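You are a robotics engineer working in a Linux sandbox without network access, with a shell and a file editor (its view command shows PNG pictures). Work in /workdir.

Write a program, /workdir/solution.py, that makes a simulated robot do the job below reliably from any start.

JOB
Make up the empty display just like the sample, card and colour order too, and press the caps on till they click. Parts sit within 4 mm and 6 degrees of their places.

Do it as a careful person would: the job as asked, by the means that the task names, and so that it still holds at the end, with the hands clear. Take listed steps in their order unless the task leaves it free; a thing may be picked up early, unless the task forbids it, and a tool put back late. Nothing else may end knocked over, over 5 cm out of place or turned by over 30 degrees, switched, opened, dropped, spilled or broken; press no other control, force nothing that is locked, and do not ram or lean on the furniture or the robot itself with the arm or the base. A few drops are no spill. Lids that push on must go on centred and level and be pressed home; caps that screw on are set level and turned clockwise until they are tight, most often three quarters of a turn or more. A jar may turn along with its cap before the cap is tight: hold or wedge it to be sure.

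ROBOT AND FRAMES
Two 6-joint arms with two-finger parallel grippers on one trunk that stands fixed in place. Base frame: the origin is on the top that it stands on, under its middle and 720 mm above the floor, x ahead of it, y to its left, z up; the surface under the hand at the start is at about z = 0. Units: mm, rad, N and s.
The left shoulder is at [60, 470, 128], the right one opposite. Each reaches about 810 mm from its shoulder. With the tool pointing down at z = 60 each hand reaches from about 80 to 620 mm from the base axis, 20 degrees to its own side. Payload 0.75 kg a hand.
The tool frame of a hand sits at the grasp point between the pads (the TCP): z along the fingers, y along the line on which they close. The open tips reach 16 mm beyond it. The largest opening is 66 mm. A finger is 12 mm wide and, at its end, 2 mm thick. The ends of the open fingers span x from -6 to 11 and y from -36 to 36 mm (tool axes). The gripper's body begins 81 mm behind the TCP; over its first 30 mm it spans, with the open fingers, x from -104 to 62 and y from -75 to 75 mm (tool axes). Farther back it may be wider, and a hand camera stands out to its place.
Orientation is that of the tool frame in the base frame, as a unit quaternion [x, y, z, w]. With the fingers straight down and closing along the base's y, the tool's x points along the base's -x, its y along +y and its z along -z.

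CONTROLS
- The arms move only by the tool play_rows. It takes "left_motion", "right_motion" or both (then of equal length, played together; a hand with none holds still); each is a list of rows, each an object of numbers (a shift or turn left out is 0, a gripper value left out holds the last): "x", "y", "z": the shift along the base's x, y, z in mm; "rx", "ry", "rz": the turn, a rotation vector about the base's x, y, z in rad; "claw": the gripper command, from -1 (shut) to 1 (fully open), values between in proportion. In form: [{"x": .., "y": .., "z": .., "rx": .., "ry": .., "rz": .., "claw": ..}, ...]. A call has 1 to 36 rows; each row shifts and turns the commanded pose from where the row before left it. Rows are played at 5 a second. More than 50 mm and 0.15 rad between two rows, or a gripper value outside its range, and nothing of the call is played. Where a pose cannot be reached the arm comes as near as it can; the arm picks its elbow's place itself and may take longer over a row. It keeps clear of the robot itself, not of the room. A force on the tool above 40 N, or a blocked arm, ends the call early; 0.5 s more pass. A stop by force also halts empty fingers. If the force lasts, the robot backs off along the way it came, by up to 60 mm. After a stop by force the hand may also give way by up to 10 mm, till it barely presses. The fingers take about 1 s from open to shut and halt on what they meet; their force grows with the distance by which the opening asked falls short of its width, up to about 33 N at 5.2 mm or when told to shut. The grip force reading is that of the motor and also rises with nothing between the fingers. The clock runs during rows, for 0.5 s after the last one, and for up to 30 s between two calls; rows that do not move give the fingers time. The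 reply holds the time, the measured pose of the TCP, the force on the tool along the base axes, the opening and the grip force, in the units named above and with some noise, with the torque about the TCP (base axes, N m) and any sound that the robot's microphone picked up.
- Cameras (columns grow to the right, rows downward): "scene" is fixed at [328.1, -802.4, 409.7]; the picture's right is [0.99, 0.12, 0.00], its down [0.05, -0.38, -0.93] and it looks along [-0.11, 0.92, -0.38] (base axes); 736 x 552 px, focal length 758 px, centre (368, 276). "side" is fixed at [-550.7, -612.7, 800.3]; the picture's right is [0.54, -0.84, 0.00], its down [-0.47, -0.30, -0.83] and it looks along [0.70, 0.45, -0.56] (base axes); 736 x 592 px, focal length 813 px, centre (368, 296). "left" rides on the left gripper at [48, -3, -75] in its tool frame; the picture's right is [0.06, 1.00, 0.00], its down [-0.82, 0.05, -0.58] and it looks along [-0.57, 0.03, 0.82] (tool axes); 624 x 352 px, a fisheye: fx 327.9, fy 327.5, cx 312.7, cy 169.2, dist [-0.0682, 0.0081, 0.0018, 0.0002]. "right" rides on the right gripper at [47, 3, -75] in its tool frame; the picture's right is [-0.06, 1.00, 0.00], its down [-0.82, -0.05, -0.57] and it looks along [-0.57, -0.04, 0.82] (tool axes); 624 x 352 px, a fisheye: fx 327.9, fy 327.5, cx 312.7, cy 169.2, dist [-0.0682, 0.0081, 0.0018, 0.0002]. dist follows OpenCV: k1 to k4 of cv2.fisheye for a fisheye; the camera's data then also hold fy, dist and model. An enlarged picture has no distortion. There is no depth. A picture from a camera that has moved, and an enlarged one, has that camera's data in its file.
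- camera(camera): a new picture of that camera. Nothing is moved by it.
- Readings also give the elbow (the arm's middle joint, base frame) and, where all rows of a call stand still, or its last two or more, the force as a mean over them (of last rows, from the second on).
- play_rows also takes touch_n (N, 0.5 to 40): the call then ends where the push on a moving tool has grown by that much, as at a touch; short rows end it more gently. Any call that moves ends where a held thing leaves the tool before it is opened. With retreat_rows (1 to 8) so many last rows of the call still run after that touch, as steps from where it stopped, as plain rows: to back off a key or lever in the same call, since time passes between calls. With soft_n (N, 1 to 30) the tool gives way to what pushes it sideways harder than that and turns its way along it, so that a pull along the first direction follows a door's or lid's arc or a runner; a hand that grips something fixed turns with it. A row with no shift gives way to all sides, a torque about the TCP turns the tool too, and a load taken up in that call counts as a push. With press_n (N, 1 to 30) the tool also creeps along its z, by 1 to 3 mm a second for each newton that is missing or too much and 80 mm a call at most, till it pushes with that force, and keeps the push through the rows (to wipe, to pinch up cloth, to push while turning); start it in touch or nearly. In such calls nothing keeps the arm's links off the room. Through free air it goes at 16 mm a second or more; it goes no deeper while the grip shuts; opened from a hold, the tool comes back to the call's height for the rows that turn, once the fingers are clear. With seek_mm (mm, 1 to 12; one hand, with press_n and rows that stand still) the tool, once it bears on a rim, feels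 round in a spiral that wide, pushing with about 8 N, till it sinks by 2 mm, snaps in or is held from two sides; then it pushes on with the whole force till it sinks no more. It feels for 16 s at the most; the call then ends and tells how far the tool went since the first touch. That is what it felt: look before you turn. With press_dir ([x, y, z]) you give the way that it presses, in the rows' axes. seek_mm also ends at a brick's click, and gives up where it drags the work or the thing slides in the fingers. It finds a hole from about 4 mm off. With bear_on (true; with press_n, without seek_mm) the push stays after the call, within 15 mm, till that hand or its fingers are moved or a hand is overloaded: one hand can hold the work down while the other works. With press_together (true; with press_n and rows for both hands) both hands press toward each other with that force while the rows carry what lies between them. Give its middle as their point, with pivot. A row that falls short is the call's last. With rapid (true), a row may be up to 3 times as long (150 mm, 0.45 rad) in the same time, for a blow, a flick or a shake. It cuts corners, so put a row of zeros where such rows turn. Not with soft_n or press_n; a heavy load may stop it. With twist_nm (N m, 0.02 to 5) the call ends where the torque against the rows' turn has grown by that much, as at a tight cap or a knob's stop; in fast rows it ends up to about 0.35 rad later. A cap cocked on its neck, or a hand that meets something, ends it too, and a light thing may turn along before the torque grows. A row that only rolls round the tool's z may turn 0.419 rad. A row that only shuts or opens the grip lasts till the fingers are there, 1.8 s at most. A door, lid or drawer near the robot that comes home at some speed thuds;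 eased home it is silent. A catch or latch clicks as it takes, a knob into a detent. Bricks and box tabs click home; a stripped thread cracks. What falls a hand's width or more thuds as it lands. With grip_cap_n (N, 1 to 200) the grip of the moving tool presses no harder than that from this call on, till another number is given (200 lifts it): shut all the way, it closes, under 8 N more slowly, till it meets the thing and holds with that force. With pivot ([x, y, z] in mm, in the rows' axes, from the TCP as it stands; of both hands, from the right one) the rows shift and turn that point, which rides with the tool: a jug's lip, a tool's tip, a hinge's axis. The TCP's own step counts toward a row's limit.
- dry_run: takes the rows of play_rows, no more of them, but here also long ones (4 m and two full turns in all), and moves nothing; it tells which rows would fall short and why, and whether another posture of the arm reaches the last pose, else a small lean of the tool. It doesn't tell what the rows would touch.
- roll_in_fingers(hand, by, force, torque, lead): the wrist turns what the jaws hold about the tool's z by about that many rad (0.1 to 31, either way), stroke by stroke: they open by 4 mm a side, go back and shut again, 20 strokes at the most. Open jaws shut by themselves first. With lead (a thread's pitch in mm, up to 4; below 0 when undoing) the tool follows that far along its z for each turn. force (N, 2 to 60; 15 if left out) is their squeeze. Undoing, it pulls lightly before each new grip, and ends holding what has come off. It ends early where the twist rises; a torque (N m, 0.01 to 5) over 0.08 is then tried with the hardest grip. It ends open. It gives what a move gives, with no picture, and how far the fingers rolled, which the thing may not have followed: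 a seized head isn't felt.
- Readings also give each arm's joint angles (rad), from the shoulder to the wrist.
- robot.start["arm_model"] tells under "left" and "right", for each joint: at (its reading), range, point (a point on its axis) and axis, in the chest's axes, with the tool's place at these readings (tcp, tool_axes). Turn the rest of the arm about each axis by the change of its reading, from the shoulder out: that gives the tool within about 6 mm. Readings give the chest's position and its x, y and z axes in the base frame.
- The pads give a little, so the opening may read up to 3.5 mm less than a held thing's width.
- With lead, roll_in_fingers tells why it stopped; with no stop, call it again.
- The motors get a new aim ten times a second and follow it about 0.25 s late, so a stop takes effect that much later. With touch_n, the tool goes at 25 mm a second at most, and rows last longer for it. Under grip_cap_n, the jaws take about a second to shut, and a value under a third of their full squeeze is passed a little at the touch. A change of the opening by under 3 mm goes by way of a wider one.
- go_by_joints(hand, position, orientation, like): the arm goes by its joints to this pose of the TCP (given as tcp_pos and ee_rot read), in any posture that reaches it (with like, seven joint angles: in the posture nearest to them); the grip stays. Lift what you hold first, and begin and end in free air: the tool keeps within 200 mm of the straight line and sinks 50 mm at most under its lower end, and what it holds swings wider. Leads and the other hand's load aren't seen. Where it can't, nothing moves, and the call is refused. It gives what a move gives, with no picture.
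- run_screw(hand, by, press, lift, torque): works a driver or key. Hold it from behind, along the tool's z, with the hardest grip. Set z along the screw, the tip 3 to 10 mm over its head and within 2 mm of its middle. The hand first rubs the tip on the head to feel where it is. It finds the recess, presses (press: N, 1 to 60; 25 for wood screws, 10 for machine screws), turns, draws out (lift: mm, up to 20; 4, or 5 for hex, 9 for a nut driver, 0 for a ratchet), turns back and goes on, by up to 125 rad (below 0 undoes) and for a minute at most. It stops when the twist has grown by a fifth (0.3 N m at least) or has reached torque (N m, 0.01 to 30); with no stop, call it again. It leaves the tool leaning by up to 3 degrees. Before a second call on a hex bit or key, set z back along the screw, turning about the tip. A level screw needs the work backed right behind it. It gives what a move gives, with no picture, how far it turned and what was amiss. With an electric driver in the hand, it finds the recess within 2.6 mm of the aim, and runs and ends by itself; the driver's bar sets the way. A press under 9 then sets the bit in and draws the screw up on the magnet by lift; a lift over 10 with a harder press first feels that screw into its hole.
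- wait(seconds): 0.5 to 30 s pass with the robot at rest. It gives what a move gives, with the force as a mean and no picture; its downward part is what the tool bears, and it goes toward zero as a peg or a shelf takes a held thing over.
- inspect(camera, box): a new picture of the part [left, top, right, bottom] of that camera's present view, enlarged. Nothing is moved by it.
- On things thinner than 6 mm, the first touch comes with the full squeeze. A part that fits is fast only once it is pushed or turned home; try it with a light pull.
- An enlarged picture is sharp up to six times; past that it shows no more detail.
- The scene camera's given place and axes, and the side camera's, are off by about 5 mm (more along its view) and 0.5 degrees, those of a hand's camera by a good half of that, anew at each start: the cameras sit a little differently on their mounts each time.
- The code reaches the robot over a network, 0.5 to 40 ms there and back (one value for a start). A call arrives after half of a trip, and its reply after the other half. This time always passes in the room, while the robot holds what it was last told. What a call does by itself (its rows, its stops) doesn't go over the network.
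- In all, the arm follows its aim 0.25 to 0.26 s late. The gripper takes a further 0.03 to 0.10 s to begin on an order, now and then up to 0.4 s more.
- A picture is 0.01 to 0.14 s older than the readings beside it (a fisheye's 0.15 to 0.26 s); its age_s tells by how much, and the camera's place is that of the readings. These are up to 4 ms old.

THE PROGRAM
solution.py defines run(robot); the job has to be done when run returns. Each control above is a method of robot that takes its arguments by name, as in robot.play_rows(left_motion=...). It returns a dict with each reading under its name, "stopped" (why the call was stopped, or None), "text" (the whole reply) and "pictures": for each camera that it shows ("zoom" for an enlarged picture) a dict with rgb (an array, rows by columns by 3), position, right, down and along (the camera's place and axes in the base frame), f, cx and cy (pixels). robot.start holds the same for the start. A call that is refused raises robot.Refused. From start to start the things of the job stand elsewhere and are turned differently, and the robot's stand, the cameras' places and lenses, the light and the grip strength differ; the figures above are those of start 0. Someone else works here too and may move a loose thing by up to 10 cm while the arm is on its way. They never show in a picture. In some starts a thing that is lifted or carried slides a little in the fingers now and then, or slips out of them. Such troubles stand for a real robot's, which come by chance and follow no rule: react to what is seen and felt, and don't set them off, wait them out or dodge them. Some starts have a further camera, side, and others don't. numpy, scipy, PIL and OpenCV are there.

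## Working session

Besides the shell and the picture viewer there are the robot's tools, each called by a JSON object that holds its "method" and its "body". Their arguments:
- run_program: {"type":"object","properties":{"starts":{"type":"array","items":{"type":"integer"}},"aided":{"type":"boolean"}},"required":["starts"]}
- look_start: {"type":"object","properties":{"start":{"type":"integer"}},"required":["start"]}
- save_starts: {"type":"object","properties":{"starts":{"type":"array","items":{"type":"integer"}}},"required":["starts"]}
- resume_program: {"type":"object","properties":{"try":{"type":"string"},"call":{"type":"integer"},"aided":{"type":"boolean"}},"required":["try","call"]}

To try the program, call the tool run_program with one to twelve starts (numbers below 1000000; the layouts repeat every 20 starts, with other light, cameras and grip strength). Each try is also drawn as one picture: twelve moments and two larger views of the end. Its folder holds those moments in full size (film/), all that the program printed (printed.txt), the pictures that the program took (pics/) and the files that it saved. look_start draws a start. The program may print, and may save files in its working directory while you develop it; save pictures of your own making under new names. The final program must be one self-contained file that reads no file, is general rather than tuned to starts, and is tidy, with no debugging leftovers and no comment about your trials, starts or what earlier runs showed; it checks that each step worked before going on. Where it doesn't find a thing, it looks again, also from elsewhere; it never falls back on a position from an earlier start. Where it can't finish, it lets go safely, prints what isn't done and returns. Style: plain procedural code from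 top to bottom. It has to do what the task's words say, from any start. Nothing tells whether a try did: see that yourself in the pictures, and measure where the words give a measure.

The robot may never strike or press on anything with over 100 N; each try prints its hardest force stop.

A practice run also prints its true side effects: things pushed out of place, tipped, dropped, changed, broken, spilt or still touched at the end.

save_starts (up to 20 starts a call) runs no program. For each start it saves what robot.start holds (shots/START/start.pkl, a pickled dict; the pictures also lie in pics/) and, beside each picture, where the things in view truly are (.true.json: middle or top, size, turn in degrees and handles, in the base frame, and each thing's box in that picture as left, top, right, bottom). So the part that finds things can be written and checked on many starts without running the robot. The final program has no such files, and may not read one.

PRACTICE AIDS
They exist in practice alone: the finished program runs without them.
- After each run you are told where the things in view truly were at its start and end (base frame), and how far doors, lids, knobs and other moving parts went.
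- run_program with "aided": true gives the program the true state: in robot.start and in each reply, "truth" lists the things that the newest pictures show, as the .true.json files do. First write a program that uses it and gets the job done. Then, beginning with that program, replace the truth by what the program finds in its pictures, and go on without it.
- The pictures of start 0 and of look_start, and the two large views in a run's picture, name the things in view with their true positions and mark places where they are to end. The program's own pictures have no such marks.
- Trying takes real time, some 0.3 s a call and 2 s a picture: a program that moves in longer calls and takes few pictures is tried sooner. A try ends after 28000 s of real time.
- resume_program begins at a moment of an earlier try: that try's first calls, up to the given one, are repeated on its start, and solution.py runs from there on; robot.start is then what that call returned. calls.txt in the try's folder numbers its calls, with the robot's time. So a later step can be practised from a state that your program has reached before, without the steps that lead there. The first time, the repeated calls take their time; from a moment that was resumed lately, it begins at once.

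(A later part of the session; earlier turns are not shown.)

```bash
cd /workdir && ls && wc -l src/*.py
```

```text
__pycache__
an1.py
build.py
cal1.py
cal2.py
cal3.py
dev.py
ed.py
exp
geo.py
kin.py
lib0.py
m1.py
m2.py
mont.py
pics
plot.py
runs
shots
solution.py
src
src_old1
start0
surv.py
t1.py
t10.py
t2.py
t3.py
t4.py
t5.py
t6.py
t7.py
t8.py
t9.py
truth.py
v
vis.py
  147 src/a_geo.py
  146 src/b_shapes.py
  211 src/c_vision.py
  135 src/d_find.py
  126 src/e_room.py
  195 src/f_move.py
  107 src/g_survey.py
  122 src/h_plan.py
  243 src/i_work.py
   24 src/y_run.py
   51 src/z_dev.py
 1507 total
```

```bash
cd /workdir && cat src/a_geo.py src/b_shapes.py src/c_vision.py
```

```text
"""Make up the empty display like the sample: tubes, cones, caps and the header card.

Both hand cameras survey the table, which also calibrates the arms. Each part is then
measured from close by before it is picked, in the fingers, and after it is placed.
Lengths are in mm, angles in rad; a pose is a 4 x 4 matrix.
"""
import cv2
import numpy as np
from scipy.optimize import least_squares, linear_sum_assignment
from scipy.spatial.transform import Rotation

HANDS = ('left', 'right')
SIDE = {'left': 1, 'right': -1}
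arms = {}
things = {}
job = {}


class Trouble(Exception):
    """A step did not work."""


# ---------------------------------------------------------------- poses and kinematics

UPPER_ARM, FOREARM, HAND = np.array([59.55, 0, 300]), 300., 199.7
JOINT_LOW = np.array([-3.05, -1.81, .04, -3.05, -1.83, -3.05])
JOINT_HIGH = np.array([3.05, 1.22, 3.1, 3.05, 2.19, 3.05])


def other(hand):
    return HANDS[hand == 'left']


def unit(v):
    return v / (np.linalg.norm(v, axis=-1, keepdims=True) + 1e-12)


def pose(R=np.eye(3), p=(0, 0, 0)):
    T = np.zeros(np.broadcast_shapes(np.shape(R)[:-2], np.shape(p)[:-1]) + (4, 4))
    T[..., :3, :3], T[..., :3, 3], T[..., 3, 3] = R, p, 1
    return T


def shift(x=0., y=0., z=0.):
    return pose(p=np.stack(np.broadcast_arrays(x, y, z), -1))


def turn(axis, angle):
    i, j = ('xyz'.index(axis) + np.array([1, 2])) % 3
    T = pose(p=np.zeros(np.shape(angle) + (3,)))
    T[..., i, i] = T[..., j, j] = np.cos(angle)
    T[..., j, i], T[..., i, j] = np.sin(angle), -np.sin(angle)
    return T


def flat(x, y, yaw, z=0.):
    return shift(x, y, z) @ turn('z', yaw)


def yaw_of(T):
    return np.arctan2(T[..., 1, 0], T[..., 0, 0])


def levelled(T):
    return flat(T[0, 3], T[1, 3], yaw_of(T), T[2, 3])


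def inv(T):
    R = np.swapaxes(T[..., :3, :3], -1, -2)
    return pose(R, -(R @ T[..., :3, 3:])[..., 0])


def apply(T, X):
    return np.asarray(X, float) @ np.swapaxes(T[..., :3, :3], -1, -2) + (T[:3, 3] if T.ndim == 2 else T[..., None, :3, 3])


def twist(v):
    v = np.array(v, float)
    return pose(Rotation.from_rotvec(v[..., 3:]).as_matrix(), v[..., :3])


def untwist(T):
    return np.concatenate([T[..., :3, 3], Rotation.from_matrix(T[..., :3, :3]).as_rotvec()], -1)


def shoulder(hand):
    return np.array([60., 470. * SIDE[hand], 128.])


def links(hand, q):
    """Poses of the elbow, the wrist and the tool at these joint angles."""
    q = np.moveaxis(q, -1, 0)
    elbow = pose(p=shoulder(hand)) @ turn('z', q[0]) @ turn('y', q[1]) @ pose(p=UPPER_ARM)
    wrist = elbow @ turn('y', q[2]) @ shift(z=FOREARM)
    return elbow, wrist, wrist @ turn('z', q[3]) @ turn('y', q[4]) @ turn('z', q[5]) @ shift(z=HAND)


def joints(hand, T):
    """Joint angles for a tool pose; out of reach the elbow comes out straight."""
    w = T[..., :3, 3] - T[..., :3, 2] * HAND - shoulder(hand)
    upper, crook = np.linalg.norm(UPPER_ARM), np.arctan2(UPPER_ARM[0], UPPER_ARM[2])
    bend = np.arccos(np.clip((np.sum(w * w, -1) - upper ** 2 - FOREARM ** 2) / (2 * upper * FOREARM), -1, 1))
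    waist = np.arctan2(w[..., 1], w[..., 0])
    lift = (np.arctan2(np.hypot(w[..., 0], w[..., 1]), w[..., 2]) - crook
            - np.arctan2(FOREARM * np.sin(bend), upper + FOREARM * np.cos(bend)))
    M = turn('y', -(lift + bend + crook)) @ turn('z', -waist) @ T
    return np.stack([waist, lift, bend + crook, np.arctan2(M[..., 1, 2], M[..., 0, 2]),
                     np.arccos(np.clip(M[..., 2, 2], -1, 1)), np.arctan2(M[..., 2, 1], -M[..., 2, 0])], -1)


def mirrored(hand, q):
    """The left arm's posture that mirrors one of the right arm's; its readings count the same way."""
    return np.array(q) * [-SIDE[hand], 1, 1, -SIDE[hand], 1, -SIDE[hand]]


def tool_motion(hand, q):
    """How the tool shifts and turns with each joint: 6 joints x 6."""
    T, moved = links(hand, q)[2], links(hand, q + 1e-5 * np.eye(6))[2]
    return np.c_[moved[:, :3, 3] - T[:3, 3], untwist(moved @ inv(T))[:, 3:]] / 1e-5


def fused(hand, q, T):
    """Joint angles that agree both with coarse joint readings and with a reading of the tool's pose."""
    read, weights = links(hand, q)[2], 1 / np.repeat([.12, .0014], 3)
    miss = np.r_[T[:3, 3] - read[:3, 3], untwist(T @ inv(read))[3:]] * weights
    J = tool_motion(hand, q) * weights
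    return q + np.linalg.solve(J @ J.T + np.eye(6) / .0007 ** 2, J @ miss)


def true_tool(hand, q=None, errors=None):
    """Where the tool truly is when the joints read q."""
    q = arms[hand]['q'] if q is None else q
    errors = arms[hand]['errors'] if errors is None else errors
    return pose(p=errors[6:9]) @ links(hand, q + errors[:6])[2]


def true_camera(hand, q=None, errors=None):
    errors = arms[hand]['errors'] if errors is None else errors
    return true_tool(hand, q, errors) @ arms[hand]['mount'] @ twist(errors[9:])


def joints_for(hand, T):
    """What the joints must read for the tool to be truly at T."""
    errors = arms[hand]['errors']
    return joints(hand, pose(p=-errors[6:9]) @ T) - errors[:6]


# ---------------------------------------------------------------- the things of the job

# A tint is the way the colour changes across an edge from the outside in.
ANY, WARM, DARK, MILKY = (0, 0, 0), (.7, 0, -.7), (-.6, -.6, -.5), (0, .2, 1)
TINTS = {'brown': WARM, 'pink': (.7, -.7, .1), 'white': (.4, .5, .75), 'green': (-.7, .7, -.1)}
HOLES = [(x, -16.) for x in (-69., -23., 23., 69.)]
SLOT_Y, BLOCK_TOP = 28., 34.
RACK_PLACES = [(-25., 25.), (-25., -25.), (25., 25.), (25., -25.)]
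TUBE_LENGTH, CONE_LENGTH, CAP_HEIGHT, CARD_HEIGHT = 94., 84., 16., 145.


def box(length, width, z0, z1, tint, y=0.):
    """A solid; like a rod it is also kept as a hull, the points x with normals @ x <= limits."""
    mid, half = np.array([0, y, (z0 + z1) / 2]), np.array([length, width, z1 - z0]) / 2
    normals = np.r_[np.eye(3), -np.eye(3)]
    return dict(form='box', mid=mid, half=half, tint=tint, clear=False, hull=(normals, normals @ mid + np.tile(half, 2)))


def rod(z0, z1, r0, r1, tint, at=(0., 0.), clear=False):
    angles = np.arange(12) * np.pi / 6
    around = np.c_[np.cos(angles), np.sin(angles)]
    hull = np.r_[np.c_[around, 0 * angles], [[0, 0, 1], [0, 0, -1]]], np.r_[around @ at + max(r0, r1), z1, -z0]
    return dict(form='rod', at=np.array(at), z=(z0, z1), r=(r0, r1), tint=tint, clear=clear, hull=hull)


def disc(z, r, tint, at=(0., 0.)):
    return dict(form='disc', at=np.array(at), z=z, r=r, tint=tint)


def patch(mid, u, v, tint):
    """A flat rectangle with half sides u and v that is seen from the side of u x v."""
    return dict(form='patch', mid=np.array(mid, float), u=np.array(u, float), v=np.array(v, float), tint=tint)


SHAPES = {
    'block': [box(200, 85, 2.3, BLOCK_TOP, WARM), patch((0, SLOT_Y, BLOCK_TOP), (60.7, 0, 0), (0, 1.7, 0), DARK)]
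             + [disc(BLOCK_TOP, 11.2, DARK, at) for at in HOLES],
    'sample': [box(200, 85, 1, BLOCK_TOP, WARM), box(120, 2, BLOCK_TOP, 153, ANY, SLOT_Y)]
              + [rod(BLOCK_TOP, 87, 11, 11, None, at) for at in HOLES] + [rod(87, 103, 13, 13, ANY, at) for at in HOLES],
    'tube rack': [box(95, 95, .8, 30, ANY)] + [disc(30, 11.7, ANY, at) for at in RACK_PLACES],
    'cone rack': [box(90, 90, .4, 28, WARM)],
    'holder': [box(140, 50, 1, 24, WARM)],
    'card': [box(120, 2, 0, CARD_HEIGHT, ANY)],
    'tube': [rod(0, TUBE_LENGTH, 10.8, 10.8, MILKY, clear=True), disc(TUBE_LENGTH, 8.65, ANY)],
    'cone': [rod(0, CONE_LENGTH, 3, 6, ANY)],
    'cap': [rod(0, CAP_HEIGHT, 13, 13, ANY)],
}
SIZES = {'block': 120, 'sample': 175, 'tube rack': 80, 'cone rack': 75, 'holder': 85, 'card': 165, 'tube': 100, 'cone': 90, 'cap': 25}


def shapes_of(kind, colour=None):
    """The shapes of a thing; the outline of a cone or cap takes its colour."""
    return [dict(SHAPES[kind][0], tint=TINTS[colour])] if colour else SHAPES[kind]


def add_thing(name, kind, T, on=None, colour=None):
    things[name] = dict(name=name, kind=kind, shapes=shapes_of(kind, colour), T=T, on=on, colour=colour)
    return things[name]


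def place_thing(name, T):
    """Give a thing a new pose and take along what stands in or on it."""
    change = T @ inv(things[name]['T'])
    for rider in things.values():
        if rider['on'] == name:
            place_thing(rider['name'], change @ rider['T'])
    things[name]['T'] = pose(Rotation.from_matrix(T[:3, :3]).as_matrix(), T[:3, 3])


def family(name):
    """A thing and all that stands in or on it."""
    return [name] + [member for rider in things.values() if rider['on'] == name for member in family(rider['name'])]


def line(a, b, inward, tint, gap):
    length = np.linalg.norm(b - a)
    rows = np.tile([*a, *(b - a) / length, *inward, *tint], (max(2, int(length / gap)), 1))
    rows[:, :3] += (b - a) * ((np.arange(len(rows)) + .5) / len(rows))[:, None]
    return rows


def ring(at, z, r, tint, gap):
    rows = np.tile([*at, z, 0., 0, 0, 0, 0, 0, *tint], (int(min(max(9 * r / gap, 12), 60)), 1))
    angles = np.arange(len(rows)) * 2 * np.pi / len(rows)
    out = np.array([np.cos(angles), np.sin(angles)]).T
    rows[:, :2] += r * out
    rows[:, 3:5], rows[:, 6:8] = out[:, ::-1] * [-1, 1], -out
    return rows


def outline(shape, eye, gap):
    """Samples of a shape's edges as seen from eye: rows of point, tangent, inward direction and tint."""
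    rows, tint, form = [np.zeros((0, 12))], shape['tint'], shape['form']
    if tint is None:
        return rows[0]
    if form == 'box':
        e, half, axes = eye - shape['mid'], shape['half'], np.eye(3)
        for k in np.flatnonzero(half > 3):
            i, j = (k + 1) % 3, (k + 2) % 3
            for a, b in ((1, 1), (1, -1), (-1, 1), (-1, -1)):
                faces = int(a * e[i] > half[i]) + int(b * e[j] > half[j])
                if faces == 1 or faces == 2 and half.min() > 3:
                    mid, along = shape['mid'] + half * (a * axes[i] + b * axes[j]), half[k] * axes[k]
                    rows.append(line(mid - along, mid + along, -a * axes[i] - b * axes[j], tint if faces == 1 else ANY, gap))
    elif form == 'line':
        rows.append(line(*shape['ends'], shape['inward'], tint, gap))
    elif form == 'disc' and eye[2] > shape['z']:
        rows.append(ring(shape['at'], shape['z'], shape['r'], tint, gap))
    elif form == 'patch' and np.cross(shape['u'], shape['v']) @ (eye - shape['mid']) > 0:
        mid, u, v = shape['mid'], shape['u'], shape['v']
        for a, b in ((u, v), (u, -v), (v, u), (v, -u)):
            rows.append(line(mid + b - a, mid + b + a, -unit(b), tint, gap))
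    elif form == 'rod':
        (z0, z1), (r0, r1), at = shape['z'], shape['r'], shape['at']
        e = eye[:2] - at
        graze = (r0 + (r1 - r0) * (eye[2] - z0) / (z1 - z0)) / (np.linalg.norm(e) + 1e-9)
        if abs(graze) < 1:
            for angle in np.arctan2(e[1], e[0]) + np.arccos(graze) * np.array([-1, 1]):
                out = np.array([np.cos(angle), np.sin(angle), 0])
                rows.append(line(out * r0 + np.r_[at, z0], out * r1 + np.r_[at, z1], -out, tint, gap))
        for z, r, faced in ((z0, r0, eye[2] < z0), (z1, r1, eye[2] > z1)):
            rim = ring(at, z, r, tint, gap)
            front = -rim[:, 6:8] @ unit(e) > graze
            rim[front == faced, 9:] = 0
            rows.append(rim[front | faced | shape['clear']])
    return np.vstack(rows)


def finger_hull(side, opening):
    normals = np.array([[0, -side, 0], [0, side, .42], [0, side, 0], [1, 0, .47], [-1, 0, .47],
                        [1, 0, 0], [-1, 0, 0], [0, 0, 1], [0, 0, -1]], float)
    return normals, np.array([-opening / 2, opening / 2 + 9.5, opening / 2 + 24, 16, 11, 30, 30, 17, 65])


def blocked(eye, X, hull, margin):
    """Which lines of sight from eye to the points X pass through a hull."""
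    normals, limits = hull
    rate = normals @ (X - eye).T + 1e-12
    t = (limits + margin - normals @ eye)[:, None] / rate
    return np.where(rate < 0, t, 0).max(0) < np.where(rate > 0, t, 1).min(0, initial=1)


def solids(thing):
    return [s for s in thing['shapes'] if 'hull' in s]


# ---------------------------------------------------------------- fitting shapes to pictures

WIDE = (80, 0, 544, 352)


def camera_pose(picture):
    axes = np.array([picture['right'], picture['down'], picture['along']], float).T
    return pose(Rotation.from_matrix(axes).as_matrix(), picture['position'])


def make_view(hand, picture):
    """A hand camera's picture with the calibrated camera pose and the grippers that may show in it."""
    q = fused(hand, arms[hand]['q'], camera_pose(picture) @ inv(arms[hand]['stated mount']))
    return dict(hand=hand, q=q, C=true_camera(hand, q), img=picture['rgb'].astype(np.float32), gradients={}, f=picture['f'],
                centre=np.array([picture['cx'], picture['cy']]), opening=arms[hand]['opening'], arm=present_balls(other(hand)))


def project(view, Y):
    return Y[..., :2] / np.maximum(Y[..., 2:], 1e-3) * view['f'] + view['centre']


def sample(img, uv):
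    grid = (uv - .5).astype(np.float32).reshape(len(uv), -1, 2)
    return cv2.remap(img, grid, None, cv2.INTER_LINEAR, borderMode=cv2.BORDER_REPLICATE).reshape(uv.shape[:-1] + (3,))


def in_sight(view, X, skip=None, margin=1.5, through_tubes=True):
    """Which points lie in the picture, hidden neither by the camera's own fingers nor by a thing."""
    eye, mount = view['C'][:3, 3], arms[view['hand']]['mount']
    Y = apply(inv(view['C']), X)
    uv = project(view, Y)
    seen = (Y[:, 2] > 10) & np.all((uv > 5) & (uv < np.array(view['img'].shape[1::-1]) - 5), 1)
    for side in (-1, 1):
        seen[seen] = ~blocked(mount[:3, 3], apply(mount, Y[seen]), finger_hull(side, view['opening']), margin)
    rays = unit(X - eye)
    for thing in things.values():
        to_foot = thing['T'][:3, 3] - eye
        near = seen & (to_foot @ to_foot - (rays @ to_foot) ** 2 < SIZES[thing['kind']] ** 2)
        if thing['name'] != skip and near.any():
            back = inv(thing['T'])
            for shape in solids(thing):
                if not (shape['clear'] and through_tubes):
                    seen[near] &= ~blocked(apply(back, eye), apply(back, X[near]), shape['hull'], margin / 2)
    return seen


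def past_arm(view, X):
    """Which points the other arm does not hide."""
    (centres, radii), eye = view['arm'], view['C'][:3, 3]
    rays = X - eye
    reach = ((centres - eye) @ rays.T / np.sum(rays ** 2, 1)).clip(0, 1)
    return np.all(np.linalg.norm(eye + reach[..., None] * rays - centres[:, None], axis=2) > radii[:, None], 0)


def edges(view, thing, T, gap_px):
    """The visible edge samples of a thing at the pose T, in its own frame."""
    eye = apply(inv(T), view['C'][:3, 3])
    gap = max(.8, gap_px * np.linalg.norm(eye - [0, 0, 25]) / view['f'])
    parts = [outline(shape, eye, gap) for shape in thing['shapes']]
    E, owner = np.vstack(parts), np.repeat(np.arange(len(parts)), [len(part) for part in parts])
    seen = in_sight(view, apply(T, E[:, :3]), thing['name']) & past_arm(view, apply(T, E[:, :3]))
    for k, shape in enumerate(thing['shapes']):
        if k and 'hull' in shape:
            seen &= (owner == k) | ~blocked(eye, E[:, :3], shape['hull'], .5)
    return E[seen]


def in_picture(view, T, E):
    """Places, inward normals and tangents of edge samples in the picture."""
    M = inv(view['C']) @ T
    Y = apply(M, E[:, :3])
    uv = project(view, Y)
    tangent = unit(project(view, Y + .05 * E[:, 3:6] @ M[:3, :3].T) - uv)
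    normal = tangent[:, ::-1] * [1, -1]
    inward = project(view, Y + .05 * E[:, 6:9] @ M[:3, :3].T) - uv
    return uv, normal * np.where(np.sum(inward * normal, 1) < 0, -1, 1)[:, None], tangent


def picture_motion(view, T, E, frame):
    """How edge samples move in the picture with a small twist about the frame: samples x 2 x 6."""
    X = apply(inv(frame) @ T, E[:, :3])
    M = inv(view['C']) @ frame
    Y = apply(M, X)
    G = view['f'] / Y[:, 2, None, None] * (M[:2, :3] - (Y[:, :2] / Y[:, 2:])[:, :, None] * M[2, :3])
    return np.concatenate([G, np.cross(X[:, None], G)], -1)


def nearest_edges(view, T, E, reach):
    """For each sample the best edge point along its normal, the normal and a weight."""
    uv, normal, tangent = in_picture(view, T, E)
    steps = np.arange(-reach - 1.5, reach + 1.6, .5)
    strip = uv[:, None, None] + steps[:, None, None] * normal[:, None, None] + np.array([-1.5, 0, 1.5])[:, None] * tangent[:, None, None]
    colours = sample(view['img'], strip).mean(2)
    change, steps = colours[:, 4:] - colours[:, :-4], steps[2:-2]
    size = np.linalg.norm(change, axis=2)
    right_way = np.einsum('nsc,nc->ns', change, E[:, 9:]) > -.03 * size
    peak = (size[:, 1:-1] >= size[:, :-2]) & (size[:, 1:-1] > size[:, 2:]) & right_way[:, 1:-1]
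    score = peak * np.sqrt(size[:, 1:-1]) * np.exp(-.5 * (steps[1:-1] / reach) ** 2)
    k = score.argmax(1) + 1
    a, b, c = (size[np.arange(len(E)), k + d] for d in (-1, 0, 1))
    offset = steps[k] + .25 * np.clip((a - c) / (a - 2 * b + c - 1e-6), -1, 1)
    return uv + offset[:, None] * normal, normal, np.clip((b - 6) / 30, 0, 1) * (score.max(1) > 0)


def gradients(view, step):
    """The picture's colour gradients on a grid of this step."""
    if step not in view['gradients']:
        small = cv2.GaussianBlur(cv2.resize(view['img'], None, fx=1 / step, fy=1 / step, interpolation=cv2.INTER_AREA), (0, 0), .9)
        both = np.array([cv2.Sobel(small, cv2.CV_32F, *d).transpose(2, 0, 1) / 4 for d in ((1, 0), (0, 1))], np.float16)
        view['gradients'][step] = np.pad(both, ((0, 0), (0, 0), (17, 17), (17, 17)))
    return view['gradients'][step]


def edge_maps(view, T, E, step):
    """Around each sample, on a grid of 33 x 33 steps, how much the picture looks like its edge."""
    uv, normal, _ = in_picture(view, T, E)
    both = gradients(view, step)
    patches = np.array([both[:, :, v + 1:v + 34, u + 1:u + 34] for u, v in (uv / step).astype(int)], np.float32).swapaxes(2, 3).swapaxes(3, 4)
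    across = np.einsum('ndvuc,nd->ncuv', patches, normal.astype(np.float32))
    power = np.sum(across ** 2, 1)
    aligned = (power / (np.einsum('ndvuc,ndvuc->nuv', patches, patches) + 1e-3)) ** 2
    return (np.einsum('ncuv,nc->nuv', across, E[:, 9:].astype(np.float32)) >= 0) * aligned ** 2 * power / (power + 40)


def rough_fit(thing, views, T, frame, spread):
    """The pose near T at which the outline meets the most edges, by a random search."""
    maps, motions = [], []
    for view in views:
        E = edges(view, thing, T, 8)
        E = E[::len(E) * len(views) // 200 + 1]
        if len(E) > 3:
            motion = picture_motion(view, T, E, frame) * spread
            step = 1.5 ** max(0, round(np.log(np.sqrt(np.mean(np.sum(motion ** 2, 2))) / 6) / np.log(1.5)))
            maps.append(edge_maps(view, T, E, step))
            motions.append(motion / step)
    if not maps:
        return T
    maps, motions = np.concatenate(maps), np.concatenate(motions).astype(np.float32)
    random = np.random.default_rng(0)
    guesses = np.zeros((1, 6))
    for width, count in ((1.2, 3000), (.4, 900), (.15, 500), (.06, 300)):
        guesses = np.r_[guesses, guesses[np.arange(count) % len(guesses)] + width * random.normal(size=(count, 6))]
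        u, v = ((motions[:, k] @ guesses.T.astype(np.float32) + 16.5).clip(0, 32).astype(np.int32) for k in (0, 1))
        score = maps.take(u * 33 + v + np.arange(len(maps))[:, None] * 33 ** 2).mean(0) - .003 * np.sum(guesses ** 2, 1)
        guesses = guesses[np.argsort(-score)[:30]]
    return frame @ twist(guesses[0] * spread) @ inv(frame) @ T


def fit(thing, views, spread, frame=None, start=None):
    """Fit a thing's pose to its edges; spread tells how far it may be shifted and turned about the frame.

    Gives the pose, the share of edge samples that were found, their count and the pose's information matrix.
    """
    start = thing['T'] if start is None else start
    frame, spread = start if frame is None else frame, np.array(spread, float)
    T = rough_fit(thing, views, rough_fit(thing, views, start, frame, spread), frame, spread / 4)
    for reach in (5, 3, 2):
        seen = [(view, E, *nearest_edges(view, T, E, reach)) for view in views for E in [edges(view, thing, T, 4)] if len(E)]
        if not seen:
            return dict(T=start, share=0., count=0, information=np.zeros((6, 6)))
        weight = np.concatenate([s[4] for s in seen])
        for scale in reach * np.array([.6, .35, .25, .2]):
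            miss = np.concatenate([np.sum((in_picture(view, T, E)[0] - found) * normal, 1) for view, E, found, normal, _ in seen])
            J = np.concatenate([np.einsum('ni,nij->nj', normal, picture_motion(view, T, E, frame)) for view, E, _, normal, _ in seen])
            w = weight / (1 + (miss / scale) ** 2) ** 2 / (3 * scale) ** 2
            information = J.T @ (J * w[:, None])
            pull = J.T @ (w * miss) + untwist(inv(frame) @ T @ inv(start) @ frame) / spread ** 2
            T = frame @ twist(-np.linalg.solve(information + np.diag(spread ** -2), pull)) @ inv(frame) @ T
    return dict(T=T, share=np.mean((abs(miss) < 1) & (weight > .1)), count=len(miss), information=information)


# ---------------------------------------------------------------- finding things on the table

CELL = 3.


def colour_terms(rgb):
    """Lightness, warmth and greenness, as logarithms."""
    return np.log(rgb + 12.) @ np.array([[1 / 3, 1, -.5], [1 / 3, 0, 1], [1 / 3, -1, -.5]], np.float32)


def table_colour(view):
    if 'table' not in view:
        x, y = np.meshgrid(np.arange(60, 560, 8.), np.arange(-480, 480, 8.))
        X = np.c_[x.ravel(), y.ravel(), 0 * x.ravel()]
        X = X[in_sight(view, X, margin=6)]
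        uv = project(view, apply(inv(view['C']), X)) if len(X) > 50 else np.mgrid[10:600:20, 10:300:20].reshape(2, -1).T
        view['table'] = np.median(colour_terms(sample(view['img'], uv)), 0)
    return view['table']


def colours_at(views, X, skip=None):
    """The colours of points against the table's, as the median of the views that show them; nan where none does."""
    colours = np.full((len(views), len(X), 3), np.inf, np.float32)
    for row, view in zip(colours, views):
        seen = in_sight(view, X, skip, 4)
        if seen.any():
            uv = project(view, apply(inv(view['C']), X[seen]))
            uv = np.pad(uv, ((0, -len(uv) % 100), (0, 0))).reshape(-1, 100, 2)
            row[seen] = colour_terms(sample(view['img'], uv).reshape(-1, 3)[:seen.sum()]) - table_colour(view)
    count = np.isfinite(colours[:, :, 0]).sum(0)
    colours.sort(0)
    middle = (colours[(count - 1) // 2, np.arange(len(X))] + colours[count // 2, np.arange(len(X))]) / 2
    return np.where(count[:, None] > 0, middle, np.nan)


def top_view(views, z, area, skip=None):
    X = np.moveaxis(np.mgrid[area[0]:area[1]:CELL, area[2]:area[3]:CELL, z:z + 1], 0, -1)[:, :, 0].astype(float)
    return X, colours_at(views, X.reshape(-1, 3), skip).reshape(X.shape)
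```

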